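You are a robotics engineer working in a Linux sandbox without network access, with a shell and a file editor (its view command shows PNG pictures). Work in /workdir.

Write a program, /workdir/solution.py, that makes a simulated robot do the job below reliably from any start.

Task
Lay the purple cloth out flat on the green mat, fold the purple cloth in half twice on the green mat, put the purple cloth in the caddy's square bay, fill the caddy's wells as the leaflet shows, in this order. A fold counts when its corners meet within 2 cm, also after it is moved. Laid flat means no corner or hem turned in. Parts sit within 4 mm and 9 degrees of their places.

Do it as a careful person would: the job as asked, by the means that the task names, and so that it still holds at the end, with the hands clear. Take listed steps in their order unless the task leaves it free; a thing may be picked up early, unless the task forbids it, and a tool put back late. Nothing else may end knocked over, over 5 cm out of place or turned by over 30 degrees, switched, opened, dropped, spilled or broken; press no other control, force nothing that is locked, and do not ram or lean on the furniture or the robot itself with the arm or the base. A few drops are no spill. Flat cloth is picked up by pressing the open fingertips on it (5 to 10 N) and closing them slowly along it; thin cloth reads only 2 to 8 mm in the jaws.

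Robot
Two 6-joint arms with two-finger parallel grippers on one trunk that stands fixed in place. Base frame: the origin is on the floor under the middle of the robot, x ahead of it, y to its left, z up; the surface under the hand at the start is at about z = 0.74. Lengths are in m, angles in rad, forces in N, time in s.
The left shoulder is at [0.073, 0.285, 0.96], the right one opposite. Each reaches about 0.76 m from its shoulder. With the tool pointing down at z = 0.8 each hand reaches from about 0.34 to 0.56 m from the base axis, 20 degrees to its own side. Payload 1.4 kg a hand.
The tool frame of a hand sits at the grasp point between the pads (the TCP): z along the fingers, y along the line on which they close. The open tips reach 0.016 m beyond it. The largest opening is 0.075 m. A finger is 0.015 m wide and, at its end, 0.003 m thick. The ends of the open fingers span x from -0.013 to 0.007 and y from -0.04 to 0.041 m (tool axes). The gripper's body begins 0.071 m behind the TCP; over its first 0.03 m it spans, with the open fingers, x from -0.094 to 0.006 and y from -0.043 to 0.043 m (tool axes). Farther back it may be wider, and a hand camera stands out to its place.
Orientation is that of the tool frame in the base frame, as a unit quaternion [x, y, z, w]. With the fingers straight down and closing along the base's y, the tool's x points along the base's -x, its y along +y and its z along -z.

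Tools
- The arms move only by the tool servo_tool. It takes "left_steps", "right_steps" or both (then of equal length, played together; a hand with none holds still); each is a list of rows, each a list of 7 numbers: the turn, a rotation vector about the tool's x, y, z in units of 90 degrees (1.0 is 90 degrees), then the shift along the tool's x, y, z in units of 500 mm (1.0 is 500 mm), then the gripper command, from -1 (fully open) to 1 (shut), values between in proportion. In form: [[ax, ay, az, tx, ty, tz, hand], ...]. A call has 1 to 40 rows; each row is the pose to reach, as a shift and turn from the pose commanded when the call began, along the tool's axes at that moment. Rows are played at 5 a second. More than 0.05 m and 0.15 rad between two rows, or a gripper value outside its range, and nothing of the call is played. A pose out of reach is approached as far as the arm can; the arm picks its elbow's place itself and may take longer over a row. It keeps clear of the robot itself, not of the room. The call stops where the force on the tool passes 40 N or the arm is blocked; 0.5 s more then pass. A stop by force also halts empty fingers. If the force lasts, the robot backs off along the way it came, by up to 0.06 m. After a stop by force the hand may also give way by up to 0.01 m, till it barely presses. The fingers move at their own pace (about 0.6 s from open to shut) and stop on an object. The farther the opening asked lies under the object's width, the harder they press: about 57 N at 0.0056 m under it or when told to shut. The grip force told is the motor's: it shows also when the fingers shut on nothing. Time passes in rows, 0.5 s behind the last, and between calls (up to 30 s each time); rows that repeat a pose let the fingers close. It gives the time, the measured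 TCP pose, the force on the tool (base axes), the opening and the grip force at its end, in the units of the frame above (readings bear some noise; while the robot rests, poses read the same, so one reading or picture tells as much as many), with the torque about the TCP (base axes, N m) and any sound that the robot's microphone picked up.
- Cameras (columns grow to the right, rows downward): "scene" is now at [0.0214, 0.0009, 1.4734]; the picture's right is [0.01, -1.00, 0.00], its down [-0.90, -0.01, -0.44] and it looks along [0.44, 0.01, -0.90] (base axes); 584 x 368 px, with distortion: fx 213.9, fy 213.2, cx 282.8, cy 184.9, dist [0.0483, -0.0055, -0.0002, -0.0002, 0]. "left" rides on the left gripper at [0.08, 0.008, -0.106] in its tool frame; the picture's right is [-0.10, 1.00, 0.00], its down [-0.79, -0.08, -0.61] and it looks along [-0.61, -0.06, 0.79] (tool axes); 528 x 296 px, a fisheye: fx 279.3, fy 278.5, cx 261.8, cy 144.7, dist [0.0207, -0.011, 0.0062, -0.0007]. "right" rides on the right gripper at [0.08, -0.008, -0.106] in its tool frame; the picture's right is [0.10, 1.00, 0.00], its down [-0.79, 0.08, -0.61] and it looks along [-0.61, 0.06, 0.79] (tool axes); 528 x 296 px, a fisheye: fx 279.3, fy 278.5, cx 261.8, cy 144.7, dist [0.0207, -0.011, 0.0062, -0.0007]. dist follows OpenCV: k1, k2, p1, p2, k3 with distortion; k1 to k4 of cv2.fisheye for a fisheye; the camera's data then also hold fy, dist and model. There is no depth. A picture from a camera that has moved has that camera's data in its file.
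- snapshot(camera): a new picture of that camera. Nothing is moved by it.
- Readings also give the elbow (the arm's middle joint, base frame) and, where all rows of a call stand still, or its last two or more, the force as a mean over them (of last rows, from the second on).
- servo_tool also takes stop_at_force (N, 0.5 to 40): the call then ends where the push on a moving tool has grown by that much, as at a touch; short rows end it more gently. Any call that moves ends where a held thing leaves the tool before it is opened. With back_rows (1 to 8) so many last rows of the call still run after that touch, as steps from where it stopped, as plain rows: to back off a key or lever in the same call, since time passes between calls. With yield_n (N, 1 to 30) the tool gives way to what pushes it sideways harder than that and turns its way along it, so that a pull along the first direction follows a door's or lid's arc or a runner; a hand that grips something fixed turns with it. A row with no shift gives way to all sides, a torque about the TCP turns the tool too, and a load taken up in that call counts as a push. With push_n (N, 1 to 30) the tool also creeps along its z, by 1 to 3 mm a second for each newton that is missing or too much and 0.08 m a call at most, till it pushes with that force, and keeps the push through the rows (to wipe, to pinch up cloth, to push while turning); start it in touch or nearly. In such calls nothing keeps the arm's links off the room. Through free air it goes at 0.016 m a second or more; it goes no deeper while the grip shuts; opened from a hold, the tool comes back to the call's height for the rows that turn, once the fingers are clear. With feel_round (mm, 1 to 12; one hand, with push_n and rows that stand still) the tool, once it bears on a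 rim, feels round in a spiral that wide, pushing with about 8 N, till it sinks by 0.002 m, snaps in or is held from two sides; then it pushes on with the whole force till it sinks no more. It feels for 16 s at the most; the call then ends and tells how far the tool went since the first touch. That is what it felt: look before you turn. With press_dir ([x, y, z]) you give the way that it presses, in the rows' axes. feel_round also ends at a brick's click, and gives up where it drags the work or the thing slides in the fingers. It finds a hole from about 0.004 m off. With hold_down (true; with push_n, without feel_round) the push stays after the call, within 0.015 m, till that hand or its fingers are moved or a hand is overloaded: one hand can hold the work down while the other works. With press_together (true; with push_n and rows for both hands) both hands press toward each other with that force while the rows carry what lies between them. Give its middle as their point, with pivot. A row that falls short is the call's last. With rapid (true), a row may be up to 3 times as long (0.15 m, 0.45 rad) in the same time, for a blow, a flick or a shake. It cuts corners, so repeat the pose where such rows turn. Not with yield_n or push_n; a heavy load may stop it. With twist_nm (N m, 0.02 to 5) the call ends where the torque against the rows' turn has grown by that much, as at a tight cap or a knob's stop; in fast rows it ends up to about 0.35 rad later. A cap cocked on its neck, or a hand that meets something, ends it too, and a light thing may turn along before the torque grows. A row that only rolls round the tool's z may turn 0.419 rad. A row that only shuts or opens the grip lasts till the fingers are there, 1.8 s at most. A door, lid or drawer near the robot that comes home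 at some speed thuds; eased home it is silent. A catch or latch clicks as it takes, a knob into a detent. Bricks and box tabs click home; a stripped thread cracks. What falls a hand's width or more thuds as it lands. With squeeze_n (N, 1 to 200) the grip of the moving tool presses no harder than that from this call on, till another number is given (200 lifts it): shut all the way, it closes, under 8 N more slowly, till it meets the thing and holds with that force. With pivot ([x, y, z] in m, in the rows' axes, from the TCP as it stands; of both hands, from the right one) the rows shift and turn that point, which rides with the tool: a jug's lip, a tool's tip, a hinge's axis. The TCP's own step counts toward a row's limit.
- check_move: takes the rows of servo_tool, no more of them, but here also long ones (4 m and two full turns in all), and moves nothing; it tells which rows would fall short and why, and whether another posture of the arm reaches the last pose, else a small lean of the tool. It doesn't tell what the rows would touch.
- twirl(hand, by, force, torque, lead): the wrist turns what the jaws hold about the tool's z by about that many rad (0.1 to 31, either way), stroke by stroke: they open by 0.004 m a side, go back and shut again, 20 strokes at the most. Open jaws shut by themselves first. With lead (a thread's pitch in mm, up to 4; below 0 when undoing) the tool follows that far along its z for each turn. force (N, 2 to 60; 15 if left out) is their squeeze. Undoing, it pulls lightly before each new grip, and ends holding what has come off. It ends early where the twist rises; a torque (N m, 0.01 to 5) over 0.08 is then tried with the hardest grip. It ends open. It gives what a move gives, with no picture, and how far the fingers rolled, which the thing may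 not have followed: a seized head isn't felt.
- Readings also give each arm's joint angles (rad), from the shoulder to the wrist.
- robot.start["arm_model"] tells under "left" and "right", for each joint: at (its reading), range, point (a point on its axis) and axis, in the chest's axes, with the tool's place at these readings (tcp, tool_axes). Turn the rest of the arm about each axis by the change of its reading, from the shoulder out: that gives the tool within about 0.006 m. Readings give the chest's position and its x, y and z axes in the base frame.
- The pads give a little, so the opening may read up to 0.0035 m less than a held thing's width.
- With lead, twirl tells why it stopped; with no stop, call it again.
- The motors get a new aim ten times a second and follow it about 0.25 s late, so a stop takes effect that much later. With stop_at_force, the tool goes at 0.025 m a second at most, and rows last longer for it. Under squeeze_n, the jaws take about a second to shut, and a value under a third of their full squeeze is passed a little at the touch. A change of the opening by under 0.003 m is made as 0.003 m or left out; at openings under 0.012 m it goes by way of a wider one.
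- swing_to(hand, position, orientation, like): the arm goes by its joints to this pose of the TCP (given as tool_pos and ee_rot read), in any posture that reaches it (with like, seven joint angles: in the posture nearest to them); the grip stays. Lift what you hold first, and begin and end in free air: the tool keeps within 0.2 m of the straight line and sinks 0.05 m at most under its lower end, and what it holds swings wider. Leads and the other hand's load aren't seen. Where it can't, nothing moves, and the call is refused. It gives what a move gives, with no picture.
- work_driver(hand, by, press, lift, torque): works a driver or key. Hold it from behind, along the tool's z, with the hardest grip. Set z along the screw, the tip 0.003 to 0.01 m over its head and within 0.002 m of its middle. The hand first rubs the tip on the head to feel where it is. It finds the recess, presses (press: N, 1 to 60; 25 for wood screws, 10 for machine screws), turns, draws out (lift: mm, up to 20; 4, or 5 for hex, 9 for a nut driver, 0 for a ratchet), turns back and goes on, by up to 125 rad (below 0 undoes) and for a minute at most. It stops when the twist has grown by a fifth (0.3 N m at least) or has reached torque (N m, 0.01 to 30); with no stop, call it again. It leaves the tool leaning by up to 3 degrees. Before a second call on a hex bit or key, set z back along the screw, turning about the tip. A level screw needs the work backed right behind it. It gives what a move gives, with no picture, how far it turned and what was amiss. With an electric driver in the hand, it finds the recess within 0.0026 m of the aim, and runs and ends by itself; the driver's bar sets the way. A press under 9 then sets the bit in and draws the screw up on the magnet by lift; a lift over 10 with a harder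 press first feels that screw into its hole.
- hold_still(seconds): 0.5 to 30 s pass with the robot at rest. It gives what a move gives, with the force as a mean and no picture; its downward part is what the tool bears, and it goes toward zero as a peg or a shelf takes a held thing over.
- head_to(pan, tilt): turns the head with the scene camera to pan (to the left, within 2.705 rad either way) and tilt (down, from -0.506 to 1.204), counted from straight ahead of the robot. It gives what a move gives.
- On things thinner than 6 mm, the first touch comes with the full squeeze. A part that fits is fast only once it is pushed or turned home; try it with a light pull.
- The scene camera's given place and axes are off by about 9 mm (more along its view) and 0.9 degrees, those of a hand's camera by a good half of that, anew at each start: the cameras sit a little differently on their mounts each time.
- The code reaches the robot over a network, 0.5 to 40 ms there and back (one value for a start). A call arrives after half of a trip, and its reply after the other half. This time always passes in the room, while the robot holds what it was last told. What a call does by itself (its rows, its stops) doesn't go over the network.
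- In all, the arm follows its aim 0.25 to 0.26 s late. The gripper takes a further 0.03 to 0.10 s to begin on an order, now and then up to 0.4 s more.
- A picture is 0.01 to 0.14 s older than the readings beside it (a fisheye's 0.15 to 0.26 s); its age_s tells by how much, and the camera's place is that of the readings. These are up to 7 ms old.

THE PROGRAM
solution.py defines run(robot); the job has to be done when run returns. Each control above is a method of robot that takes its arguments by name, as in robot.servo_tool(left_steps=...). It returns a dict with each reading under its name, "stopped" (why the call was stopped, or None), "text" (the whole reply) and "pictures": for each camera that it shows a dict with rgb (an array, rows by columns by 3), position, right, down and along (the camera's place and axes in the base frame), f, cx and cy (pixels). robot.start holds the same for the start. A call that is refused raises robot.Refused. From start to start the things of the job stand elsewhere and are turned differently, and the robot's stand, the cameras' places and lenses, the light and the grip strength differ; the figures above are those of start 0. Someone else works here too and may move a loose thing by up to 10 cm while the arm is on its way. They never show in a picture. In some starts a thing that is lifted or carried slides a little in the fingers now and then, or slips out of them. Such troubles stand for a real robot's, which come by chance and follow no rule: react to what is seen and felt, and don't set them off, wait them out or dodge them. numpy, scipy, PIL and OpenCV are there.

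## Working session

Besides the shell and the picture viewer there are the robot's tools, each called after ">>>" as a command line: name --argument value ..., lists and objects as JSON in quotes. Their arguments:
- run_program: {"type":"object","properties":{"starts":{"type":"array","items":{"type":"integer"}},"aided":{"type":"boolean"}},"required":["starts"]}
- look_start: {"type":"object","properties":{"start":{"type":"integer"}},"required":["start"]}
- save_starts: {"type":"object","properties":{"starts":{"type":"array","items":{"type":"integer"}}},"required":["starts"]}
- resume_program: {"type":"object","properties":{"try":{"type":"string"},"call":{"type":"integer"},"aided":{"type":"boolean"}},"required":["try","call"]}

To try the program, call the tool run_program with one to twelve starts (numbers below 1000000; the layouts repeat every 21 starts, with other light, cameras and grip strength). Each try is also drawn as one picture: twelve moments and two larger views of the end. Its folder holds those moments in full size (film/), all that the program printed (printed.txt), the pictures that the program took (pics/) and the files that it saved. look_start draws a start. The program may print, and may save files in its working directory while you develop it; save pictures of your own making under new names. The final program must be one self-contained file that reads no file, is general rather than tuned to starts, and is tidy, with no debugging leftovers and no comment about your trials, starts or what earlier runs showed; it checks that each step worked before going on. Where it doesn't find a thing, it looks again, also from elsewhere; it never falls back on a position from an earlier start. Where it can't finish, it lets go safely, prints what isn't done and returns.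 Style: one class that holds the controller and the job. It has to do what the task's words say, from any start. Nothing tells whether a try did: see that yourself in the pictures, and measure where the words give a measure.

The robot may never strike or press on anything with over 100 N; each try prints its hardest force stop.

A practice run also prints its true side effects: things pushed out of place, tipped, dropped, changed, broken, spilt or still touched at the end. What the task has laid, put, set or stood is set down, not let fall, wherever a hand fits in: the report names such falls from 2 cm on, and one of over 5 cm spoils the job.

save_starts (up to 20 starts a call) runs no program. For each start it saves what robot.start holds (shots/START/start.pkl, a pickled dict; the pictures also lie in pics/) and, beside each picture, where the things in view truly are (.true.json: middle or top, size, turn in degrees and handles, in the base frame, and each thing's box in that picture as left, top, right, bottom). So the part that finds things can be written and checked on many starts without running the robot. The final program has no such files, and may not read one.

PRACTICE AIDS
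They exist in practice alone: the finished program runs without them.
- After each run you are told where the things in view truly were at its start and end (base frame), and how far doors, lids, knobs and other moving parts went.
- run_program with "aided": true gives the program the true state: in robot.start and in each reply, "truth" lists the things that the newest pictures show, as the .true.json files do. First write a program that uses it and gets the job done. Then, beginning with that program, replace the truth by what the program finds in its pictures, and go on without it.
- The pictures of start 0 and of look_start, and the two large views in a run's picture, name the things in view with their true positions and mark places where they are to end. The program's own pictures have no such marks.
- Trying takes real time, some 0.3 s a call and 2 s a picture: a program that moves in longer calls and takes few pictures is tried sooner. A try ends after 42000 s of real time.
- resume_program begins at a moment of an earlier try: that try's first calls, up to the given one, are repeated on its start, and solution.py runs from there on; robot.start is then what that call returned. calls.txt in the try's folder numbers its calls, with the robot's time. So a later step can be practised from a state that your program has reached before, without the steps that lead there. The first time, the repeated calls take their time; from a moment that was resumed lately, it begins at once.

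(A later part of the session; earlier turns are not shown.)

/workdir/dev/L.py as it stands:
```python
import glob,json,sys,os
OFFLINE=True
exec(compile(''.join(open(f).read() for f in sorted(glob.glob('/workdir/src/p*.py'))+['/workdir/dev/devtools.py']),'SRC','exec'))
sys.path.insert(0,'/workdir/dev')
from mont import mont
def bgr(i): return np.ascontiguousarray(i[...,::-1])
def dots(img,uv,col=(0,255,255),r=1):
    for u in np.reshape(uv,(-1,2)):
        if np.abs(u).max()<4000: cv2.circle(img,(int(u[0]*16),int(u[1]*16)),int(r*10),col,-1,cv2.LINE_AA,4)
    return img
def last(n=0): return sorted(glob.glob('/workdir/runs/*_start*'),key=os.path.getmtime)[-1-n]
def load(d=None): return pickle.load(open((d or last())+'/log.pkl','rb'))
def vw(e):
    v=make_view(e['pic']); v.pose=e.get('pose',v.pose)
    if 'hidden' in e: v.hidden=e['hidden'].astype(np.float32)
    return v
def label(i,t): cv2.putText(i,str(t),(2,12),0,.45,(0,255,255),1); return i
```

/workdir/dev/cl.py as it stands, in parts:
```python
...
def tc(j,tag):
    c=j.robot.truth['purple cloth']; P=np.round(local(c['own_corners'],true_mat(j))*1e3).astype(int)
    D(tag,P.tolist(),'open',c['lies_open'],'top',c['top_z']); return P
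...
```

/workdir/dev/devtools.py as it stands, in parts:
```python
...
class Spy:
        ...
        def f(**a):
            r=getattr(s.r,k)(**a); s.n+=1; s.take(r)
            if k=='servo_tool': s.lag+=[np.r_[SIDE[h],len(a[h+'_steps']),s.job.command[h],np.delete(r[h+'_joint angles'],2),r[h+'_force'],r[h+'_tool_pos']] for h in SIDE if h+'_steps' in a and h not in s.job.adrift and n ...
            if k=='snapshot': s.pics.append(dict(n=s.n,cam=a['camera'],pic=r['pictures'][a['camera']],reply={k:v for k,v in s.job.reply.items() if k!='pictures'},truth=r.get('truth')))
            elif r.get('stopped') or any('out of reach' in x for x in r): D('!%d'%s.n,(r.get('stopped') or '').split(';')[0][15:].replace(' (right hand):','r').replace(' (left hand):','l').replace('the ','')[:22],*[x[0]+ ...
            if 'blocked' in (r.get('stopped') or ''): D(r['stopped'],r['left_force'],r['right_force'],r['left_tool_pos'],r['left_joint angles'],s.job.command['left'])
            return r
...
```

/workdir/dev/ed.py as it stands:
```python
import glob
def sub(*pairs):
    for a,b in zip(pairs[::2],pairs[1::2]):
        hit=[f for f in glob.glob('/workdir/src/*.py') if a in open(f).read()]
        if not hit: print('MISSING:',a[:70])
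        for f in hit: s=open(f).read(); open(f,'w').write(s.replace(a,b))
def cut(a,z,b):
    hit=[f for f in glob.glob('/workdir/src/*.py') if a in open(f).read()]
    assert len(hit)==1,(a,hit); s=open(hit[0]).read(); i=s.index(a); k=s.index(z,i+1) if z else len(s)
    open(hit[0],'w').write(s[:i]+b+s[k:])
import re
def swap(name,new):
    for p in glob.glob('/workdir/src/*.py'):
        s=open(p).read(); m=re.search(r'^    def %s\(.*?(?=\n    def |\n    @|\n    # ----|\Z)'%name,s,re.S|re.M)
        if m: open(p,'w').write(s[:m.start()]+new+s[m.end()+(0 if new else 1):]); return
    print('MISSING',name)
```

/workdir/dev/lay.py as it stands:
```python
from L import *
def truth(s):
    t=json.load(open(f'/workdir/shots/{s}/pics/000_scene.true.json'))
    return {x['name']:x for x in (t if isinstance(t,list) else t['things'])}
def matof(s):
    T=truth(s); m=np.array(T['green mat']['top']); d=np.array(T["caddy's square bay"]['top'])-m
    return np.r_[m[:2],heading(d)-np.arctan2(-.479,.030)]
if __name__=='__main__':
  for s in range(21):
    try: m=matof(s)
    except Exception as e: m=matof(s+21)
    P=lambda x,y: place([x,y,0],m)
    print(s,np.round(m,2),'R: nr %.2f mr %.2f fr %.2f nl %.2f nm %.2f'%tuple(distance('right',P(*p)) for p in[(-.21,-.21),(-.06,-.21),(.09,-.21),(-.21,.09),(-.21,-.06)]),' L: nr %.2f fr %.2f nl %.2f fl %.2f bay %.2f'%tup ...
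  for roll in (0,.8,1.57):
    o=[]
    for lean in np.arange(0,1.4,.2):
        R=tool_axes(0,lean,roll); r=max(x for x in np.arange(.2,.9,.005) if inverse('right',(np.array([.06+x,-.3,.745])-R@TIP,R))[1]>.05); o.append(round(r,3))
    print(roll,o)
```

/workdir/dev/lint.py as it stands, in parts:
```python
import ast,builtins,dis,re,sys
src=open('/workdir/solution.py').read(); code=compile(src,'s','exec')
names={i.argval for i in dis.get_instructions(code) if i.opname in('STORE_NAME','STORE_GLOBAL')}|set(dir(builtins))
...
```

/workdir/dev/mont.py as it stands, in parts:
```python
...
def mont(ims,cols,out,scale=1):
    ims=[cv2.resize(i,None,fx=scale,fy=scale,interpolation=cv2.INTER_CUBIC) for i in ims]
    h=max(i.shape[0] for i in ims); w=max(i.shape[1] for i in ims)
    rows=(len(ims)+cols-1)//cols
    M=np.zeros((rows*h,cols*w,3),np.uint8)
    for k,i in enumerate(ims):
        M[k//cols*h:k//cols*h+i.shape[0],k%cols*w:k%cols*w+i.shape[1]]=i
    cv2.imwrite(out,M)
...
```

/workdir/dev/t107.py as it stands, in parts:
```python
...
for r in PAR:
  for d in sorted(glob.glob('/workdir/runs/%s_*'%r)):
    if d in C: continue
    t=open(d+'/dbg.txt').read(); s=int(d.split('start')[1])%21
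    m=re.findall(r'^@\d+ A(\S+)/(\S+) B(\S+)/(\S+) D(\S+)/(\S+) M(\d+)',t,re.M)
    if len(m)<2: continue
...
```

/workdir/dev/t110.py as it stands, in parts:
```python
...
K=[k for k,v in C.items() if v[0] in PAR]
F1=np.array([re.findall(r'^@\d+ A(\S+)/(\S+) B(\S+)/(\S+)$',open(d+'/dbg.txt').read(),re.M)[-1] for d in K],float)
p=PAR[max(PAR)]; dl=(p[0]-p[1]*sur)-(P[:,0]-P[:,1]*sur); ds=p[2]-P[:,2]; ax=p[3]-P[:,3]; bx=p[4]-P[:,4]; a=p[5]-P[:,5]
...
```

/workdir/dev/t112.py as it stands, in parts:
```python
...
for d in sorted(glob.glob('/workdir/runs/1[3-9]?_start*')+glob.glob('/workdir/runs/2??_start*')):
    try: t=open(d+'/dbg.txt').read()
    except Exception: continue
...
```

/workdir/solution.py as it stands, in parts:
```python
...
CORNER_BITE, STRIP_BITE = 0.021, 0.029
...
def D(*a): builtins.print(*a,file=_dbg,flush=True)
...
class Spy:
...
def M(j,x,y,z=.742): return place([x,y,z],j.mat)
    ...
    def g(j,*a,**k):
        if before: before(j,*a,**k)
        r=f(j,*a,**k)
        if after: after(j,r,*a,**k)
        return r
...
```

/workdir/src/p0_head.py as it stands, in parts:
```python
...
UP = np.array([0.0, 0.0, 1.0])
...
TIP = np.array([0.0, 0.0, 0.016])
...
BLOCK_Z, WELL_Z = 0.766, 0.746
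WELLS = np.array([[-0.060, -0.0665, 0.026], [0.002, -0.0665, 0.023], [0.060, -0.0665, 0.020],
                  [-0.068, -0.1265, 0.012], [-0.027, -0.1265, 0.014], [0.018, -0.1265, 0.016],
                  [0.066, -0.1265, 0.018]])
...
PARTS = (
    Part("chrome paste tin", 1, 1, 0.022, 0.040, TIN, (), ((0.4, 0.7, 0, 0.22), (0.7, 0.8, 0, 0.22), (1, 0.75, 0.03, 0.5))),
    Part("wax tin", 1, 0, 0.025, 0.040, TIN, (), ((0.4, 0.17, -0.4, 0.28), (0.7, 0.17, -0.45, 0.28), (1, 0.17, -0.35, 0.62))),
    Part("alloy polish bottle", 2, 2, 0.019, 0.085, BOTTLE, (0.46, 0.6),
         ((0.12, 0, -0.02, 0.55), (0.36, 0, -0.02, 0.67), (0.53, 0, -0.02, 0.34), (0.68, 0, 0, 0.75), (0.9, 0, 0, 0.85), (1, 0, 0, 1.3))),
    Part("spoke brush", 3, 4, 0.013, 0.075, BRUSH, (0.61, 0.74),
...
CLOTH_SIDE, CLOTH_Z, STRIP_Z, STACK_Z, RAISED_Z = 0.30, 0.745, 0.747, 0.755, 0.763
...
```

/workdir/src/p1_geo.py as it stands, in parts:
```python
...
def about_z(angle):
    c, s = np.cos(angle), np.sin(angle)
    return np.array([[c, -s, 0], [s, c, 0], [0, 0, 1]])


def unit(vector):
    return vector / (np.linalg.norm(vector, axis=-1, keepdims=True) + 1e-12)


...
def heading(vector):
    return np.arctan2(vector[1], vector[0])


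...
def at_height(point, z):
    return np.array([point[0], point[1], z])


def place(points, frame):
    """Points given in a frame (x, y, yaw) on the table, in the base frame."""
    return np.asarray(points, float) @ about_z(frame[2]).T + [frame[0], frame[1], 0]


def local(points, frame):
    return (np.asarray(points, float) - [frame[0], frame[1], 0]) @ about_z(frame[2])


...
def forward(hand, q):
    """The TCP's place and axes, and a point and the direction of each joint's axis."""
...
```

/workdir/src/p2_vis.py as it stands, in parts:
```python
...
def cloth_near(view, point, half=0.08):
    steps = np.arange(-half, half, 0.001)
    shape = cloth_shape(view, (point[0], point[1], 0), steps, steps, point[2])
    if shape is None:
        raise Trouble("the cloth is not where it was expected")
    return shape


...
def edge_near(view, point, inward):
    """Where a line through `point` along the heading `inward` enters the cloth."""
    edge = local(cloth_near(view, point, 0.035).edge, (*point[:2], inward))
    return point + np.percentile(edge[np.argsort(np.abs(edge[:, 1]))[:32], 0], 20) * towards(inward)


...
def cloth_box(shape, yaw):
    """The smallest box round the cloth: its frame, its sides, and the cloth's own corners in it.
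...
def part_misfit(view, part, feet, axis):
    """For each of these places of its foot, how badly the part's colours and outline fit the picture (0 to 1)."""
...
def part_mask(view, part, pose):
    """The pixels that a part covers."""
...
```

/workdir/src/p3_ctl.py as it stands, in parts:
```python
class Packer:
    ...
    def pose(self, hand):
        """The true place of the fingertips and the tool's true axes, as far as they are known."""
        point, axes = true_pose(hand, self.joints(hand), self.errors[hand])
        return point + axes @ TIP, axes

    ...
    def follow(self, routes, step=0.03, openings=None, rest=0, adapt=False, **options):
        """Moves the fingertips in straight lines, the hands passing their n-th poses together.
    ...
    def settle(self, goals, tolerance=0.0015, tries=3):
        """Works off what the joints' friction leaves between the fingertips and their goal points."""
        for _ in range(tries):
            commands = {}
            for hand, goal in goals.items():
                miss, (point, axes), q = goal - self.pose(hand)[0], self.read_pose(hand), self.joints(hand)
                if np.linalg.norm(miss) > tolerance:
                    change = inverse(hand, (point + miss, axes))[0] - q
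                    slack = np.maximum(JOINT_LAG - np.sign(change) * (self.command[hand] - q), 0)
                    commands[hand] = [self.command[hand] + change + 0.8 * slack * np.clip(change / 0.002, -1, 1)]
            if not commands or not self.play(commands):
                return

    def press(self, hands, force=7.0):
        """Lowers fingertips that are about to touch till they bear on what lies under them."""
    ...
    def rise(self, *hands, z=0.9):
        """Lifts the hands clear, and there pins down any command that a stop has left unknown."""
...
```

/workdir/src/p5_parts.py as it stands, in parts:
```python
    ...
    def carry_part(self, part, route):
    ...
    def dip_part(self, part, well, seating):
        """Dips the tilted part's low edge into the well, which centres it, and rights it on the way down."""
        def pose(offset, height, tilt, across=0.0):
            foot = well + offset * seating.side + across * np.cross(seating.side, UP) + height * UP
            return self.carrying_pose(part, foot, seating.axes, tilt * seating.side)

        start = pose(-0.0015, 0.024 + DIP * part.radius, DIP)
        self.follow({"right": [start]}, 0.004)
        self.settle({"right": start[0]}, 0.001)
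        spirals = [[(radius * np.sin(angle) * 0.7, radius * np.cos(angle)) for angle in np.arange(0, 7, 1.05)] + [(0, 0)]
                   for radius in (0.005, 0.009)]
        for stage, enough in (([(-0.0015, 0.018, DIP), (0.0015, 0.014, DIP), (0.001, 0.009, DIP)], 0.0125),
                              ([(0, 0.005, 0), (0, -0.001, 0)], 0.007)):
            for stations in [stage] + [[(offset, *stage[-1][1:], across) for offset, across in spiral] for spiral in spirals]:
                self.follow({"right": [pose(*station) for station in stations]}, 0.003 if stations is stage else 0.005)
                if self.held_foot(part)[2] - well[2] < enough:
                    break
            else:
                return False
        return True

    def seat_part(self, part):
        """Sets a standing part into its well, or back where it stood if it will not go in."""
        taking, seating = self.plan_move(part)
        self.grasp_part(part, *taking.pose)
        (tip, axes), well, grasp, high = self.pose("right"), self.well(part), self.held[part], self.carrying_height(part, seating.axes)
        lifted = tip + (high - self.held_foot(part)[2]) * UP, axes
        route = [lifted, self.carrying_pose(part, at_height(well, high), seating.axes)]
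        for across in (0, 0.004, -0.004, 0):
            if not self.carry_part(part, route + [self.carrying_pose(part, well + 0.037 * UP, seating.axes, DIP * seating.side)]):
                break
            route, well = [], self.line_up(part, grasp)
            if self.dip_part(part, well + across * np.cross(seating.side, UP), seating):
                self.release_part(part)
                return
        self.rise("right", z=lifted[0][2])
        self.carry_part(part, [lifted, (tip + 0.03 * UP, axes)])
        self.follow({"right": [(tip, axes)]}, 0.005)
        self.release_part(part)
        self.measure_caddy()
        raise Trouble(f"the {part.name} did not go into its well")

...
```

```bash
cd /workdir/dev && cat > t113.py <<'E'
from lay import *
np.set_printoptions(precision=2,suppress=True,linewidth=200)
out=pickle.load(open('lineups.pkl','rb')); R=[]
for d,i,h,e,c,T in out:
    p=PARTS[i]; v=vw(e); ax=e['tool'][1]; tip=e['tool'][0]+ax@TIP
    axis=unit(UP-ax[:,1]*ax[2,1]); foot=tip-h/1e3*axis; side=np.cross(ax[:,1],axis)
    sl=np.arange(-.004,p.height-h/1e3,.002); xs=np.arange(-.004,.0041,.001); ys=np.array([-.001,0,.001])
    G=np.array(list(product(sl,xs,ys))); m=part_misfit(v,p,foot+G@[-axis,side,ax[:,1]],axis).reshape(len(sl),-1).min(1)
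    R.append([i,h,1e3*((tip-c)[2]+p.height/2)-h,1e3*sl[m.argmin()],m.min(),m[2],m[2]-m.min()])
R=np.array(R); o=np.argsort(-R[:,6])
for k in o[:30]: builtins.print(out[k][0],R[k])
for i in range(7): q=R[R[:,0]==i]; er=q[:,3]-q[:,2]; builtins.print(PARTS[i].name,len(q),np.percentile(er,[0,10,50,90,100]),q[:,4].mean(),q[:,4].max())
E
python3 t113.py
```

```text
167_start134 [ 3.   26.   26.99 26.    0.4   0.67  0.28]
167_start134 [ 3.   26.   24.45 24.    0.4   0.67  0.28]
167_start134 [ 3.   26.   24.18 28.    0.42  0.7   0.27]
167_start134 [ 3.   26.   25.14 26.    0.41  0.68  0.27]
167_start142 [ 3.   36.    6.07  4.    0.37  0.6   0.22]
167_start143 [ 6.   25.   24.46 28.    0.49  0.62  0.13]
167_start143 [ 6.   25.   23.54 26.    0.53  0.64  0.11]
167_start143 [ 6.   25.   24.47 26.    0.54  0.64  0.1 ]
167_start135 [ 6.   46.   -0.84 38.    0.68  0.78  0.09]
167_start137 [ 0.   23.    1.2   2.    0.34  0.43  0.09]
167_start143 [ 6.   25.   24.21 24.    0.59  0.68  0.09]
167_start137 [ 6.   48.   30.68 28.    0.64  0.73  0.08]
159_start111 [ 2.   26.    2.02  6.    0.46  0.54  0.08]
167_start146 [ 6.   50.   -0.49 20.    0.64  0.71  0.08]
167_start137 [ 6.   48.   29.96 26.    0.61  0.68  0.07]
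159_start118 [ 6.   49.   -1.5  34.    0.71  0.78  0.07]
167_start137 [ 6.   49.   -0.   18.    0.7   0.77  0.07]
159_start122 [ 0.   25.   -0.52 14.    0.42  0.47  0.05]
167_start142 [ 5.   67.    1.79  2.    0.48  0.54  0.05]
159_start111 [ 0.   24.    1.13 12.    0.41  0.46  0.05]
159_start123 [ 0.   24.    0.86 14.    0.42  0.47  0.05]
159_start112 [ 5.   69.   -1.07  4.    0.56  0.61  0.05]
159_start112 [ 2.   41.   -0.54 -2.    0.43  0.48  0.05]
159_start117 [ 2.   23.   -0.28  4.    0.49  0.53  0.05]
159_start118 [ 3.   38.   -4.09 -4.    0.51  0.55  0.04]
167_start143 [ 2.   25.    0.03  6.    0.47  0.51  0.04]
167_start136 [ 0.   25.   -0.75 14.    0.41  0.45  0.04]
167_start131 [ 5.   69.   -1.17  2.    0.57  0.61  0.04]
167_start143 [ 0.   25.   -0.62 10.    0.41  0.45  0.04]
159_start118 [ 2.   42.   -0.26 -2.    0.52  0.56  0.04]
chrome paste tin 24 [-2.54  0.24  1.8  12.97 14.75] 0.40991543457020135 0.4635625432917089
wax tin 24 [-1.65 -0.5   1.43  2.4  15.42] 0.3617480191529121 0.4365501546223177
alloy polish bottle 24 [-3.56 -2.02  0.31  3.96  5.97] 0.4747092771091408 0.5891067262800375
spoke brush 30 [-2.28 -1.08  0.94  3.09 10.29] 0.4392714575645915 0.5158436970623159
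touch-up paint bottle 23 [-3.07 -2.46  0.41  3.64  4.51] 0.4490383759179859 0.4963093134036991
saddle soap bottle 23 [-1.01 -0.46  0.79  2.76  5.07] 0.5894339670856321 0.6596082505307315
visor spray bottle 31 [-3.96 -1.85  1.1  18.   38.84] 0.5616711255705533 0.7117509124623564
```

```bash
cd /workdir/dev && python3 - <<'E'
from lay import *
out=pickle.load(open('lineups.pkl','rb')); ims=[]; seen=set()
for d,i,h,e,c,T in out:
    p=PARTS[i]; ax=e['tool'][1]; tip=e['tool'][0]+ax@TIP; s=1e3*((tip-c)[2]+p.height/2)-h; key=(d,i,s>10)
    if d[:3]=='167' and i in(5,6) and key not in seen and d[-3:] in('135','137','143','146','131','136'):
        seen.add(key); im=np.clip(1.3*e['pic']['rgb'][...,::-1][10:250,150:380],0,255).astype(np.uint8).copy(); ims.append(label(im,'%s h%d s%.0f'%(d[-3:],h,s)))
mont(ims[:15],5,'/workdir/view/a.png',1.4)
E
```

```text
(no output)
```

View /workdir/view/a.png

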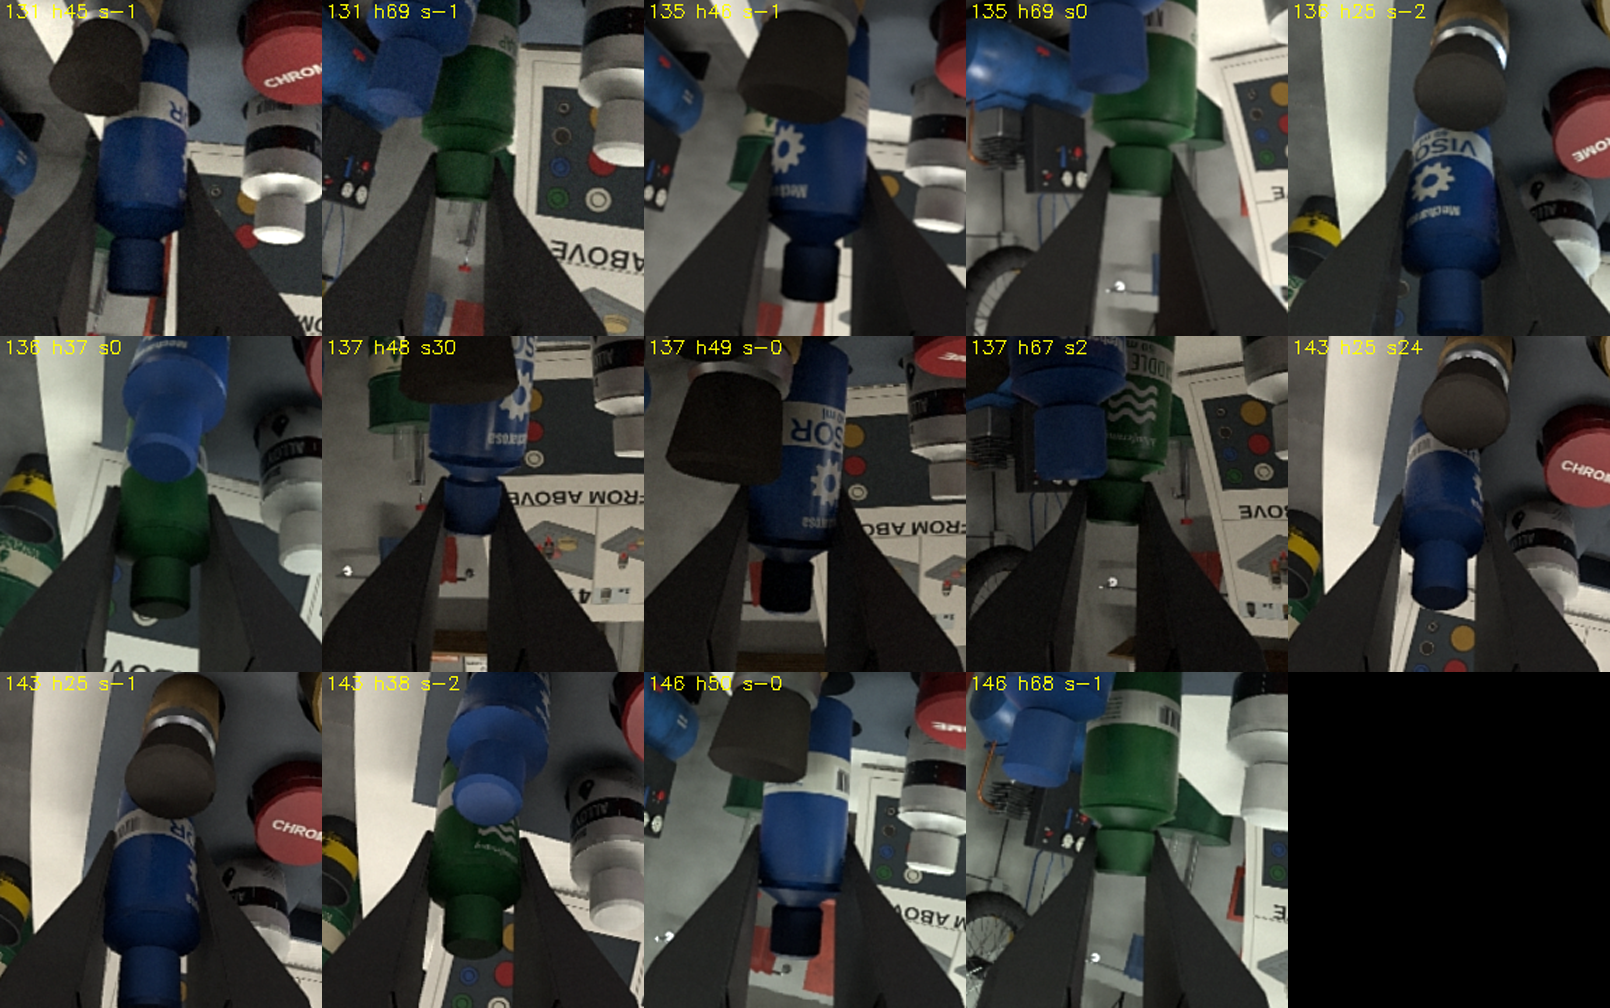

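```bash
cd /workdir/dev && python3 - <<'E'
from lay import *
np.set_printoptions(precision=4,suppress=True,linewidth=200)
for run,p in (('134',[0.4631,-0.262,0.8335]),):
    A=np.load('/workdir/runs/167_start%s/lag.npy'%run); k=np.linalg.norm(A[:,-3:]-p,axis=1).argmin()
    for r in A[k-2:k+6]: builtins.print(r[1],forward('right',r[2:8])[0],r[-3:],r[-6:-3],r[2:8]-r[8:14])
F=[]
for d in glob.glob('/workdir/runs/1[56]*_start*/lag.npy'):
    A=np.load(d)
    if len(A): f=np.linalg.norm(A[:,-6:-3],axis=1); F+=[(round(f.max()),d[14:26],int(A[f.argmax(),0]),A[f.argmax(),-1])]
builtins.print(sorted(F)[-12:])
E
cat > t113.py <<'E'
from lay import *
np.set_printoptions(precision=2,suppress=True,linewidth=200)
out=pickle.load(open('lineups.pkl','rb')); R=[]
for d,i,h,e,c,T in out:
    p=PARTS[i]; v=vw(e); ax=e['tool'][1]; tip=e['tool'][0]+ax@TIP
    W=lambda q: place(at_height(WELLS[q.well],WELL_Z),e['caddy'])
    for q in PARTS:
        if q is not p and q.step<=p.step and np.linalg.norm(W(q)-v.pose[0])<np.linalg.norm(W(p)-v.pose[0]): v.hidden=np.maximum(v.hidden,part_mask(v,q,(W(q),np.eye(3))))
    axis=unit(UP-ax[:,1]*ax[2,1]); foot=tip-h/1e3*axis; side=np.cross(ax[:,1],axis)
    sl=np.arange(-.002,p.height-h/1e3,.002); xs=np.arange(-.003,.0031,.001); ys=np.array([-.001,0,.001])
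    G=np.array(list(product(sl,xs,ys))); m=part_misfit(v,p,foot+G@[-axis,side,ax[:,1]],axis).reshape(len(sl),-1).min(1)
    R.append([i,h,1e3*((tip-c)[2]+p.height/2)-h,1e3*sl[m.argmin()],m.min(),m[:3].min(),m[:3].min()-m.min()])
R=np.array(R); o=np.argsort(-R[:,6])
for k in o[:22]: builtins.print(out[k][0],R[k])
E
python3 t113.py
```

```text
1.0 [ 0.3416 -0.3168  0.7845] [ 0.3388 -0.3166  0.7815] [-1.2  1.1 -0.1] [ 0.0002 -0.0026 -0.0131  0.0124  0.0004 -0.0018]
1.0 [ 0.3416 -0.3168  0.7845] [ 0.3401 -0.3164  0.7833] [-0.7 -0.1  0.8] [-0.0018 -0.0026 -0.0021  0.0024 -0.0016 -0.0018]
18.0 [ 0.4573 -0.2623  0.8182] [ 0.4631 -0.262   0.8335] [-1.6  0.   5.1] [ 0.0024  0.0317  0.0141 -0.0138  0.0063  0.0096]
5.0 [ 0.4572 -0.2669  0.801 ] [ 0.4637 -0.2645  0.8315] [-2.4  1.3 14.5] [-0.004   0.0659  0.0253 -0.0499 -0.0017  0.0032]
1.0 [ 0.4544 -0.2644  0.7843] [ 0.4652 -0.2626  0.8292] [-3.3  2.2 19.6] [-0.0073  0.0898  0.052  -0.0923 -0.0139  0.0042]
1.0 [ 0.4497 -0.2659  0.7704] [ 0.4672 -0.2619  0.8278] [-2.7  3.9 24.8] [-0.0097  0.1186  0.062  -0.1013 -0.0173  0.0013]
14.0 [ 0.3326 -0.3162  0.8072] [ 0.3355 -0.3157  0.8113] [-0.7  0.2  0.8] [-0.0074  0.0076  0.0097 -0.0084 -0.009  -0.0079]
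6.0 [ 0.3325 -0.3167  0.7769] [ 0.3371 -0.3164  0.8062] [-5.5  1.1 28.3] [-0.0036  0.0859  0.0484 -0.1239 -0.0033 -0.0051]
[(16, '156_start93/', 1, np.float64(0.7612)), (16, '159_start123', -1, np.float64(0.7612)), (16, '167_start145', -1, np.float64(0.7867)), (17, '167_start137', -1, np.float64(0.7844)), (17, '167_start146', -1, np.float64(0.7902)), (17, '168_start117', 1, np.float64(0.7608)), (19, '156_start103', 1, np.float64(0.7603)), (20, '167_start135', -1, np.float64(0.7891)), (21, '150_start68/', 1, np.float64(0.7583)), (21, '159_start105', 1, np.float64(0.7598)), (25, '167_start143', -1, np.float64(0.8037)), (29, '167_start134', -1, np.float64(0.8062))]
167_start134 [ 3.   26.   26.99 26.    0.4   0.67  0.27]
167_start134 [ 3.   26.   25.14 28.    0.42  0.68  0.26]
167_start134 [ 3.   26.   24.45 26.    0.4   0.66  0.26]
167_start134 [ 3.   26.   24.18 28.    0.42  0.67  0.24]
167_start143 [ 6.   25.   24.46 28.    0.45  0.64  0.18]
167_start142 [ 3.   36.    6.07  6.    0.38  0.56  0.18]
167_start143 [ 6.   25.   24.21 26.    0.51  0.67  0.16]
167_start143 [ 6.   25.   23.54 34.    0.48  0.63  0.15]
167_start143 [ 6.   25.   24.47 28.    0.5   0.65  0.15]
167_start146 [ 6.   50.   -0.49 20.    0.52  0.64  0.12]
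167_start137 [ 6.   48.   29.96 26.    0.56  0.68  0.12]
159_start118 [ 6.   49.   -1.5  18.    0.59  0.7   0.12]
167_start137 [ 6.   49.   -0.   24.    0.56  0.66  0.1 ]
167_start137 [ 6.   48.   30.68 28.    0.56  0.64  0.08]
167_start137 [ 6.   48.   31.86 28.    0.56  0.63  0.07]
167_start137 [ 6.   48.   29.96 28.    0.56  0.62  0.06]
167_start135 [ 6.   46.   -0.84 28.    0.58  0.63  0.05]
159_start122 [ 0.   25.   -0.52 14.    0.42  0.47  0.05]
159_start111 [ 0.   24.    1.13 12.    0.41  0.46  0.05]
167_start142 [ 6.   45.    0.15 30.    0.56  0.6   0.04]
159_start105 [ 0.   25.   -0.14 12.    0.46  0.49  0.04]
159_start123 [ 0.   24.    0.86 14.    0.42  0.45  0.03]
```

```bash
cd /workdir && python3 - <<'E'
import sys; sys.path.insert(0,'dev')
from ed import *
sub('''"""Works off what the joints' friction leaves between the fingertips and their goal points."""''',
'''"""Works off what the joints' friction leaves between the fingertips and their goal points, unless something holds them up."""''',
"                if np.linalg.norm(miss) > tolerance:\n","                if np.linalg.norm(miss) > tolerance and unit(miss) @ self.reply[hand + \"_force\"] > -12:\n",
'''        self.follow({"right": [start]}, 0.004)
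''','''        self.follow({"right": [start]}, 0.004)
        if self.pose("right")[0][2] > start[0][2] + 0.01:
            return False
''',
'''        self.rise("right", z=lifted[0][2])
        self.carry_part(part, [lifted, (tip + 0.03 * UP, axes)])
        self.follow({"right": [(tip, axes)]}, 0.005)
''','''        # The part may have slid down in the fingers, so it goes back higher and is set down by touch.
        self.rise("right", z=lifted[0][2] + 0.028)
        self.carry_part(part, [(lifted[0] + 0.028 * UP, axes), (tip + 0.035 * UP, axes)])
        self.press(["right"], 4.0)
''')
E
cat src/p3z_world.py
```

```text
    # ---- The things on the table -------------------------------------------------------
    def fit_caddy(self, view, reaches, rings=0):
        """Moves the caddy's frame onto its edges in a picture."""
        frame, given = self.caddy, view.pose

        def pose_for(change):
            return place(local(given[0], frame + change), frame), about_z(-change[2]) @ given[1]

        change, _, count = search_edges(view, pose_for, lambda eye: caddy_edges(frame, eye, self.seated),
                                        np.array([0.008, 0.008, 0.05]), reaches, rings)
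        if count >= 20:
            self.caddy = frame + change
        self.poses.update({part: (self.well(part), np.eye(3)) for part in self.seated})

    def measure_caddy(self):
        """Refines the caddy's frame in a hand picture that also shows the mat."""
        self.rise("right")
        self.swing({"right": self.viewpoint("right", place([0, CADDY_HALF[1], WALL_Z], self.caddy), 0.38, 0, 0.885, 0.4)})
        view = self.look("right", ("mat",))
        self.fit_caddy(view, (9, 5, 2.5), 4)
        self.register("right", view, ("mat", "caddy"))
        self.fit_caddy(view, (2.5,))

    def well(self, part):
        return place(at_height(WELLS[part.well], WELL_Z), self.caddy)

    def survey_table(self):
        """Finds the caddy and the loose parts from the head."""
        self.park()
        for aside in (0.0, -0.5, 0.4):
            view = self.scene(aside)
            guess = caddy_guess(view, self.mat)
            if guess is not None:
                if self.caddy is None or (np.abs(guess - self.caddy) > [0.018, 0.018, 0.1]).any():
                    self.caddy = guess
                    self.fit_caddy(view, (3, 2.5, 2.5), 4)
                    self.measure_caddy()
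                self.find_parts(view)
                return view
        raise Trouble("the caddy is not to be seen")

    def table_spots(self, step):
        """The spots on the table, short of the leaflet, at which a part may be."""
        spots = grid(self.mat, np.arange(-0.274, 0.2, step), np.arange(-0.76, 0.22, step), TABLE_Z).reshape(-1, 3)
        return spots[gap_to_box(local(spots, self.caddy), *LEAFLET_ROOM) > 0.01]

    def resting(self, part, spots):
        """The spots at the height at which the part rests there: on the table, on the caddy or in a well."""
        inside = local(spots, self.caddy)[:, :2]
        wells = np.delete(WELLS, [other.well for other in self.seated], 0)
        wells = wells[wells[:, 2] > part.radius]
        heights = np.select([(cdist(inside, wells[:, :2]) < wells[:, 2] - part.radius + 0.002).any(1),
                             gap_to_box(inside, -CADDY_HALF, CADDY_HALF) > 0, inside[:, 1] > BAY_MIDDLE[1] - BAY_HALF],
                            [WELL_Z, TABLE_Z, STACK_Z], BLOCK_Z)
        return np.c_[spots[:, :2], heights]

    def find_parts(self, view):
        """Gives each loose part the pose in which it fits the picture best, the clearest part first."""
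        table, guesses = self.table_spots(0.004), {}
        for part in self.loose():
            spots, lost = self.resting(part, table), part in self.lost
            spots = spots if lost else spots[spots[:, 2] == TABLE_Z]
            guesses[part] = misfits, _, _ = part_guesses([view], part, spots, np.arange(0, 6.2, 0.35) if lost else ())
            if part in self.poses:
                misfits += np.interp(np.linalg.norm((spots - spot_under(part, self.poses[part]))[:, :2], axis=1),
                                     [0.005, 0.02, 0.12, 0.3], [0, 0.02, 0.04, 0.08])
            for spot in self.lost.get(part, ()):
                misfits += 0.06 * (np.linalg.norm(spots - spot, axis=1) < 0.025)
        for part in self.seated + [None] * len(guesses):
            if part is None:
                part = min(guesses, key=lambda part: guesses[part][0].min())
                misfits, feet, postures = guesses.pop(part)
                posture, spot = np.unravel_index(misfits.argmin(), misfits.shape)
                self.poses[part] = feet[posture][spot], postures[posture]
            for other, (misfits, feet, postures) in guesses.items():
                for row, foot, axes in zip(misfits, feet, postures):
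                    core = foot + np.array([0.15, 0.5, 0.85])[:, None, None] * other.height * axes[:, 2]
                    row[gap_to_part(core, part, self.poses[part]).min(0) < other.radius - 0.006] = 1

    def lose(self, part, *spots):
        """Notes that a part may now lie anywhere; if it was sought so before, also the spots where it is not."""
        self.lost[part] = self.lost[part] + spots if part in self.lost else ()

    def loose(self):
        return [part for part in PARTS if part not in self.seated]

    def clearance(self, pose, opening, moved=()):
        """How far the fingers, and how far the rest of the hand, stay from the things on the table.

        `moved` gives the pose of a part that is between the fingers.
        """
        gaps, moved = [], dict(moved)
        for points, fingers in zip(hand_points(round(opening, 3)), (True, False)):
            points = pose[0] + points @ pose[1].T
            inside = local(points, self.caddy)
            top = [CADDY_HALF[0], BAY_MIDDLE[1] - BAY_HALF, BLOCK_Z] if fingers else [*CADDY_HALF, WALL_Z]
            gap = [gap_to_box(inside, [*-CADDY_HALF, 0], top), points[:, 2] - TABLE_Z + fingers,
                   gap_to_box(inside - np.outer(inside[:, 2] - TABLE_Z, [0.35, 0, 0]), *LEAFLET_ROOM)]
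            gap += [gap_to_part(points, part, pose) for part, pose in {**self.poses, **moved}.items() if not (fingers and part in moved)]
            gaps.append(np.min(gap))
        return gaps
```

```bash
cd /workdir && sed -i 's/self.press(\["right"\], 4.0)/self.press(["right"])/' src/p5_parts.py && python3 - <<'E'
import glob,re,numpy as np
np.set_printoptions(precision=1,suppress=True,linewidth=200)
for r in range(140,213):
    Q=[]
    ds=sorted(glob.glob('/workdir/runs/%s_*'%r))
    for d in ds:
        try: t=open(d+'/dbg.txt').read()
        except Exception: continue
        m1=re.findall(r'^@\d+ A(\S+)/(\S+) B(\S+)/(\S+)$',t,re.M)
        if m1 and max(abs(float(x)) for x in m1[0])<35: Q.append(m1[0])
    if len(Q)>=7:
        s=open(ds[0]+'/solution.py').read(); g=lambda p:(re.findall(p,s) or [''])[0]
        Q=np.array(Q,float); print(r,len(Q),Q.mean(0),Q.std(0),g(r'spot \+ \[0, ([\d.]+), 0\]'),g(r'PLEAT = (.*)').replace('"left": ','').replace('"right": ',''),g(r'BITE_LEAN = (.*)').replace('"left": ','').replace('"right": ',''),g(r'CORNER_BITE, STRIP_BITE = (.*)'),g(r'slack=([-\d.]+)'),np.sort(Q[:,0]).astype(int))
E
```

```text
143 8 [ 1.4 10.9  2.6  6.4] [10.   3.3  3.4  4. ]    0.032, 0.029 -0.001 [-18 -10   2   4   5   5   6  17]
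145 11 [-1.6  9.9  4.   5.5] [7.3 2.7 3.5 2.8]    0.032, 0.029 -0.001 [-14 -12  -9  -4   0   0   1   1   1   7  11]
156 8 [-5.  11.2 -2.   5.8] [7.1 2.2 3.4 2.3]    0.032, 0.029 -0.001 [-22  -9  -4  -4  -3   0   1   1]
159 12 [ 4.2  9.7 -0.2  4.5] [8.3 2.4 3.7 1.7]    0.032, 0.029 -0.001 [-13  -1   0   0   4   4   5   5   6   6   9  25]
167 12 [-1.5 11.2 -0.3  6.1] [6.8 2.8 3.  1.9]    0.032, 0.029 -0.001 [-14  -8  -8  -7  -6  -3   1   3   3   6   7   8]
173 11 [7.7 9.3 6.5 3.5] [4.9 3.6 3.  2.1] 0.007 {0.017, 0.024}  0.021, 0.029 -0.001 [ 1  2  4  5  7  8  9  9 10 10 20]
174 11 [ 0.9 11.8  2.2 10.1] [4.7 3.3 2.9 5.3]  {0.012, 0.018}  0.021, 0.029 -0.001 [-6 -4 -3 -2 -1  0  1  3  5  7 10]
181 12 [ 0.9 15.8  1.8 11.2] [4.8 3.1 2.3 3.7]  {0.013, 0.023}  0.021, 0.029 -0.001 [-8 -7 -2 -1  1  1  1  2  4  5  5 10]
182 11 [3.5 9.3 1.3 4.7] [ 6.2  6.4  3.  10.6]  {0.013, 0.023}  0.021, 0.029 -0.001 [-6 -3 -3  1  1  4  4  7  7 11 16]
199 12 [ 5.3 14.9  3.1 11. ] [6.  2.8 2.6 2.8] 0.012 {0.013, 0.023}  0.021, 0.029 -0.001 [-3 -1  1  1  2  3  4  8  9  9 12 19]
202 12 [-2.  12.6  1.7  8. ] [4.2 1.9 1.7 2.2] 0.012 {0.013, 0.018} {0.1, -0.45} 0.021, 0.029 -0.001 [-11  -7  -5  -4  -3  -2  -2  -1   2   2   3   4]
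203 12 [-0.9 13.5  1.6  7.7] [2.8 3.2 3.7 4.1] 0.012 {0.013, 0.018} {0.1, -0.45} 0.021, 0.029 -0.001 [-5 -5 -3 -2 -2 -1 -1  0  0  0  3  5]
204 12 [ 0.7 12.6  2.5  8.1] [4.  3.4 2.6 4. ] 0.012 {0.013, 0.018} {0.1, -0.45} 0.021, 0.029 -0.001 [-9 -3 -2 -1  0  0  2  2  3  4  6  6]
205 8 [-0.5 14.4  1.9  9.4] [1.9 2.7 2.5 2.4] 0.012 {0.013, 0.018} {0.1, -0.45} 0.021, 0.029 -0.001 [-4 -2 -1 -1  0  0  1  3]
206 12 [-1.1 14.6  1.6  8.7] [4.6 3.  3.6 4. ] 0.012 {0.013, 0.018} {0.1, -0.45} 0.021, 0.029 -0.001 [-11  -6  -3  -3  -2  -1  -1   0   1   1   4   8]
208 12 [-1.2 14.8  0.4  9.4] [3.1 4.  2.3 3. ] 0.012 {0.0105, 0.018} {0.1, -0.45} 0.021, 0.029 -0.001 [-7 -4 -4 -3 -2 -2 -2 -1  0  3  3  4]
210 12 [ 3.5 11.7  0.6  6.2] [2.9 2.9 2.4 3.2] 0.009 {0.0105, 0.019} {0.1, -0.45} 0.021, 0.029 -0.001 [-1  0  0  2  2  2  4  6  6  7  7  7]
211 12 [-1.8 12.7 -1.2  8.1] [5.6 2.6 1.9 2.5] 0.0105 {0.0105, 0.018} {0.1, -0.45} 0.021, 0.029 -0.001 [-14  -8  -7  -3  -3  -2  -1   1   2   2   3   8]
212 12 [-1.3 12.9 -1.3  7.8] [7.6 2.2 2.4 2.8] 0.0105 {0.009, 0.0185} {0.1, -0.45} 0.021, 0.029 -0.001 [-19 -12  -4  -2  -2  -1  -1   1   1   5   8  10]
```

```bash
cd /workdir && python3 - <<'E'
import glob,re,numpy as np
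np.set_printoptions(precision=1,suppress=True,linewidth=220)
for r in range(140,213):
    Q=[]
    ds=sorted(glob.glob('/workdir/runs/%s_*'%r))
    for d in ds:
        try: t=open(d+'/dbg.txt').read().split('PARTS')[0]
        except Exception: continue
        m=np.array(re.findall(r'^@\d+ A(\S+)/(\S+) B(\S+)/(\S+) D(\S+)/(\S+) M(\d+)',t,re.M),float)
        if len(m)>1 and m[0,6]<30: Q.append(m[-1,:6]-m[0,:6])
    if len(Q)>=7:
        s=open(ds[0]+'/solution.py').read(); g=lambda p:(re.findall(p,s) or [''])[-1]
        Q=np.array(Q,float); print(r,len(Q),Q.mean(0).round().astype(int),Q.std(0).round().astype(int),g(r' heights = (\(-.*)').replace('0.','.').replace(' ',''),g(r'STACK_BITE, .* = (.*)').replace('0.','.'),np.sort(Q[:,5]).astype(int))
E
```

```text
145 11 [ -6 -10  -2 -10  -5 -12] [ 4 12  3 11  6 14] (-.055,-.025,.04,.14,.26),(.77,.786,.8,.8,.772) .048, .15 [-43 -35 -15 -12 -10  -7  -6  -5  -5  -1   4]
159 10 [ -2  -8  -2 -10  -6 -13] [ 9 19  3 10  7 11] (-.055,-.025,.04,.14,.26),(.77,.786,.8,.8,.772) .048, .15 [-25 -23 -22 -22 -17 -11  -9  -7   4   6]
167 12 [  0  -7   1  -4  -2 -10] [5 8 2 5 5 7] (-.055,-.025,.04,.14,.26),(.77,.786,.8,.8,.772) .028, .15, .046 [-26 -20 -16 -13  -8  -8  -6  -5  -5  -3  -3  -3]
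173 9 [-2  0 -1 -2 -4 -8] [ 5 10  1  2  4  6] (-.055,-.025,.04,.14,.26),(.77,.786,.8,.8,.772) .024, .15, .046 [-20 -15  -9  -9  -9  -6  -4  -2  -2]
174 9 [-4  1 -1 -4 -2 -8] [5 8 2 4 7 5] (-.055,-.025,.04,.14,.26),(.77,.786,.8,.8,.772) .027, .15, .046 [-14 -13 -12  -9  -7  -6  -4  -3   0]
181 10 [-7 -2 -3 -2 -7 -6] [4 4 2 2 4 4] (-.055,-.025,.04,.14,.26),(.77,.786,.8,.8,.772) .027, .15, .046 [-11 -11  -9  -7  -7  -4  -3  -2  -1  -1]
182 9 [ -7  -8   0  -3  -8 -13] [ 7  7  3  3 10  8] (-.055,-.025,.04,.14,.26),(.77,.786,.8,.8,.772) .027, .15, .046 [-26 -25 -18 -14 -11 -10  -7  -6   1]
202 10 [-3  0  0  0  1 -5] [5 5 2 4 7 5] (-.055,-.025,.02,.11,.25),(.77,.82,.858,.86,.772) .027, .15, .046 [-13 -12  -9  -5  -4  -4  -3  -2   1   2]
204 12 [-3 -3  2  0 -2 -5] [ 6  7  1  3 10  5] (-.055,-.025,.02,.11,.25),(.77,.82,.858,.86,.772) .027, .15, .046 [-14 -14 -10  -7  -4  -4  -3  -3  -1   0   0   1]
206 12 [-5 -2  2  0 -9 -5] [9 7 6 4 8 4] (-.055,-.025,.03,.13,.255),(.77,.8,.822,.825,.772) .027, .15, .046 [-14 -11  -8  -7  -7  -5  -5  -4  -2  -1   0   1]
208 12 [-6 -2 -1  0 -3 -5] [4 7 2 3 5 6] (-.055,-.025,.03,.13,.255),(.77,.8,.822,.825,.772) .027, .15, .046 [-21  -8  -7  -7  -7  -4  -4  -4  -3  -2   1   3]
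210 11 [-9 -1 -2 -1 -5 -5] [3 3 1 3 4 3] (-.055,-.025,.03,.13,.255),(.77,.8,.822,.825,.772) .027, .15, .046 [-10  -9  -8  -8  -6  -5  -5  -4  -3  -2   0]
211 12 [-4 -4  0 -4 -5 -9] [5 5 2 3 5 5] (-.055,-.025,.03,.13,.255),(.77,.8,.822,.825,.772) .027, .15, .046 [-18 -13 -13 -11 -11 -10  -8  -7  -6  -4  -4  -1]
212 12 [-6 -2  1  1 -2 -3] [5 5 3 5 6 4] (-.055,-.025,.03,.13,.255),(.77,.8,.822,.825,.772) .027, .15, .046 [-9 -9 -8 -6 -3 -3 -3 -2 -1 -1  3  3]
```

```bash
cd /workdir/dev && cat cl.py | cut -c1-250; sed -n 209,236p ../src/p2_vis.py; cat > t114.py <<'E'
from lay import *
np.set_printoptions(precision=2,suppress=True,linewidth=200)
R=[]
for d in sorted(sum([glob.glob('/workdir/runs/'+p) for p in sys.argv[1].split(',')],[])):
    s=int(d.split('start')[1])%21
    try: tm=matof(s)
    except Exception: tm=matof(s+21)
    L=load(d); E=[e for e in L if e.get('tag','').startswith('stow')]
    if not E: continue
    e=E[0]; sc=[x for x in L if x['cam']=='scene' and 'pose' in x and x['n']<e['n']][-1]
    c=[x for x in e['truth'] if x['name']=='purple cloth'][0]; T=place(local(c['own_corners'],tm),e['mat'])
    sh=cloth_near(vw(e),at_height(T.mean(0)+about_z(e['mat'][2])@[.075,-.075,0],STACK_Z),.15); fr,size,seen=cloth_box(sh,e['mat'][2])
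    fr=np.r_[T[2,:2],heading(seen[3]-seen[0])]; P=1e3*local(T,fr)
    y=[-1e3*local(edge_near(vw(q),place([x,-.145,STACK_Z],fr),fr[2]+np.pi/2),fr)[1] for q in(e,sc) for x in(.03,.06)]
    R.append([s,*y,P[3,1],(P[0,1]+P[3,1])/2])
R=np.array(R); builtins.print((R[:,3:5]-R[:,1:3]).mean(0),(R[:,3:5]-R[:,1:3]).std(0)); builtins.print(np.corrcoef(R.T)[-2:]); builtins.print((R[:,5:6]+2*R[:,1:5]).std(0))
E
python3 t114.py '208_*,210_*,211_*,212_*'
```

```text
import glob
def M(j,x,y,z=.742): return place([x,y,z],j.mat)
def mm(j,P): return np.round(local(P,j.mat)*1e3).astype(int).tolist()
def rep(j,h,tag=''):
    R=j.pose(h)[1]
    D(tag,h,'tip',mm(j,j.pose(h)[0]),'w %.1f'%(1e3*j.width(h)),'F',j.reply[h+'_force'],'y_z %.2f x_z %.2f'%(R[2,1],R[2,0]),'n',j.robot.n)
def variant(): return eval(open('/workdir/dev/variant.txt').read())
def back(j,run,tag):
    restore(j,f'/workdir/runs/{run}/state_{tag}.pkl')
    for e in pickle.load(open(f'/workdir/runs/{run}/log.pkl','rb')): j.robot.truth.update({t['name']:t for t in e['truth'] or [] if 'cloth' not in t['name'] and t['name'] not in j.robot.truth})
def tc(j,tag):
    c=j.robot.truth['purple cloth']; P=np.round(local(c['own_corners'],true_mat(j))*1e3).astype(int)
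    D(tag,P.tolist(),'open',c['lies_open'],'top',c['top_z']); return P
def hook(name,before=None,after=None):
    f=getattr(Packer,name)
    def g(j,*a,**k):
        if before: before(j,*a,**k)
        r=f(j,*a,**k)
        if after: after(j,r,*a,**k)
        return r
    setattr(Packer,name,g)
def who(): return [f.name for f in traceback.extract_stack() if f.name not in('g','<lambda>','who','look','scene','<dictcomp>','<listcomp>')][-1]
hook('look',after=lambda j,v,h,*a,**k: keep(j,v,who()+' '+h[0]+str(j.robot.n)))
hook('scene',after=lambda j,v,*a,**k: keep(j,v,'scene'+str(j.robot.n)))
def nextv():
    V=variant(); n=int(open('/workdir/dev/count.txt').read()); open('/workdir/dev/count.txt','w').write(str(n+1)); D(V[n%len(V)].get('n',n)); return V[n%len(V)]
def gaps(j,tag):
    c=j.robot.truth['purple cloth']; P=np.round(local(c['own_corners'],true_mat(j))*1e3).astype(int)[:,:2]
    if tag=='f1': D(tag,'A-D',*(P[0]-P[3]),'B-C',*(P[1]-P[2]),'top',c['top_z'])
    else: D(tag,'C',*P[2],'A',*(P[0]-P[2]),'B',*(P[1]-P[2]),'D',*(P[3]-P[2]),'MAX',round(cdist(P,P).max()),'top',c['top_z'])
def cloth_shape(view, frame, xs, ys, z):
    """The cloth's outline, area and corners within a patch of the table, or None."""
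    points, step = grid(frame, xs, ys, z), xs[1] - xs[0]
    pixels = project(view, points)
    hidden = sample(view.hidden, pixels, 1) > 0
    hidden[[0, -1]] = hidden[:, [0, -1]] = True
    mask = ((sample(view.purple, pixels) > 0.5) & ~hidden).astype(np.uint8)
    contours = cv2.findContours(mask, cv2.RETR_EXTERNAL, cv2.CHAIN_APPROX_NONE)[0]
    contour = max(contours, key=cv2.contourArea, default=None)
    if contour is None or cv2.contourArea(contour) * step ** 2 < 0.0004:
        return None
    mask = cv2.drawContours(np.zeros(mask.shape, np.float32), [contour], -1, 1, -1)
    columns, rows = contour[:, 0].T
    disc = cv2.getStructuringElement(cv2.MORPH_ELLIPSE, (2 * round(0.016 / step) + 1,) * 2).astype(np.float32)
    share = cv2.filter2D(mask, -1, disc / disc.sum())[rows, columns]
    inside = cv2.filter2D(mask[..., None] * points, -1, disc / disc.sum())[rows, columns] / share[:, None]
    free = cv2.distanceTransform((~hidden).astype(np.uint8), cv2.DIST_L2, 3)[rows, columns] * step > 0.008
    edge, corners = points[rows, columns], []
    for i in np.argsort(share):
        near = np.linalg.norm(edge - edge[i], axis=1) < 0.022
        if share[i] > 0.49:
            break
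        if free[i] and share[i] <= share[near].min():
            corners.append(Corner(edge[i], unit(at_height(edge[i] - inside[i], 0)), share[i], view.pose[0]))
        free &= ~near
    return SimpleNamespace(edge=edge, corners=corners, area=mask.sum() * step ** 2,
                           middle=points[mask > 0].mean(0), view=view)

[-0.85 -0.2 ] [1.   1.19]
[[-0.07 -0.92 -0.91 -0.94 -0.87  1.    0.96]
 [-0.16 -0.9  -0.9  -0.89 -0.86  0.96  1.  ]]
[3.64 4.51 3.18 4.67]
```

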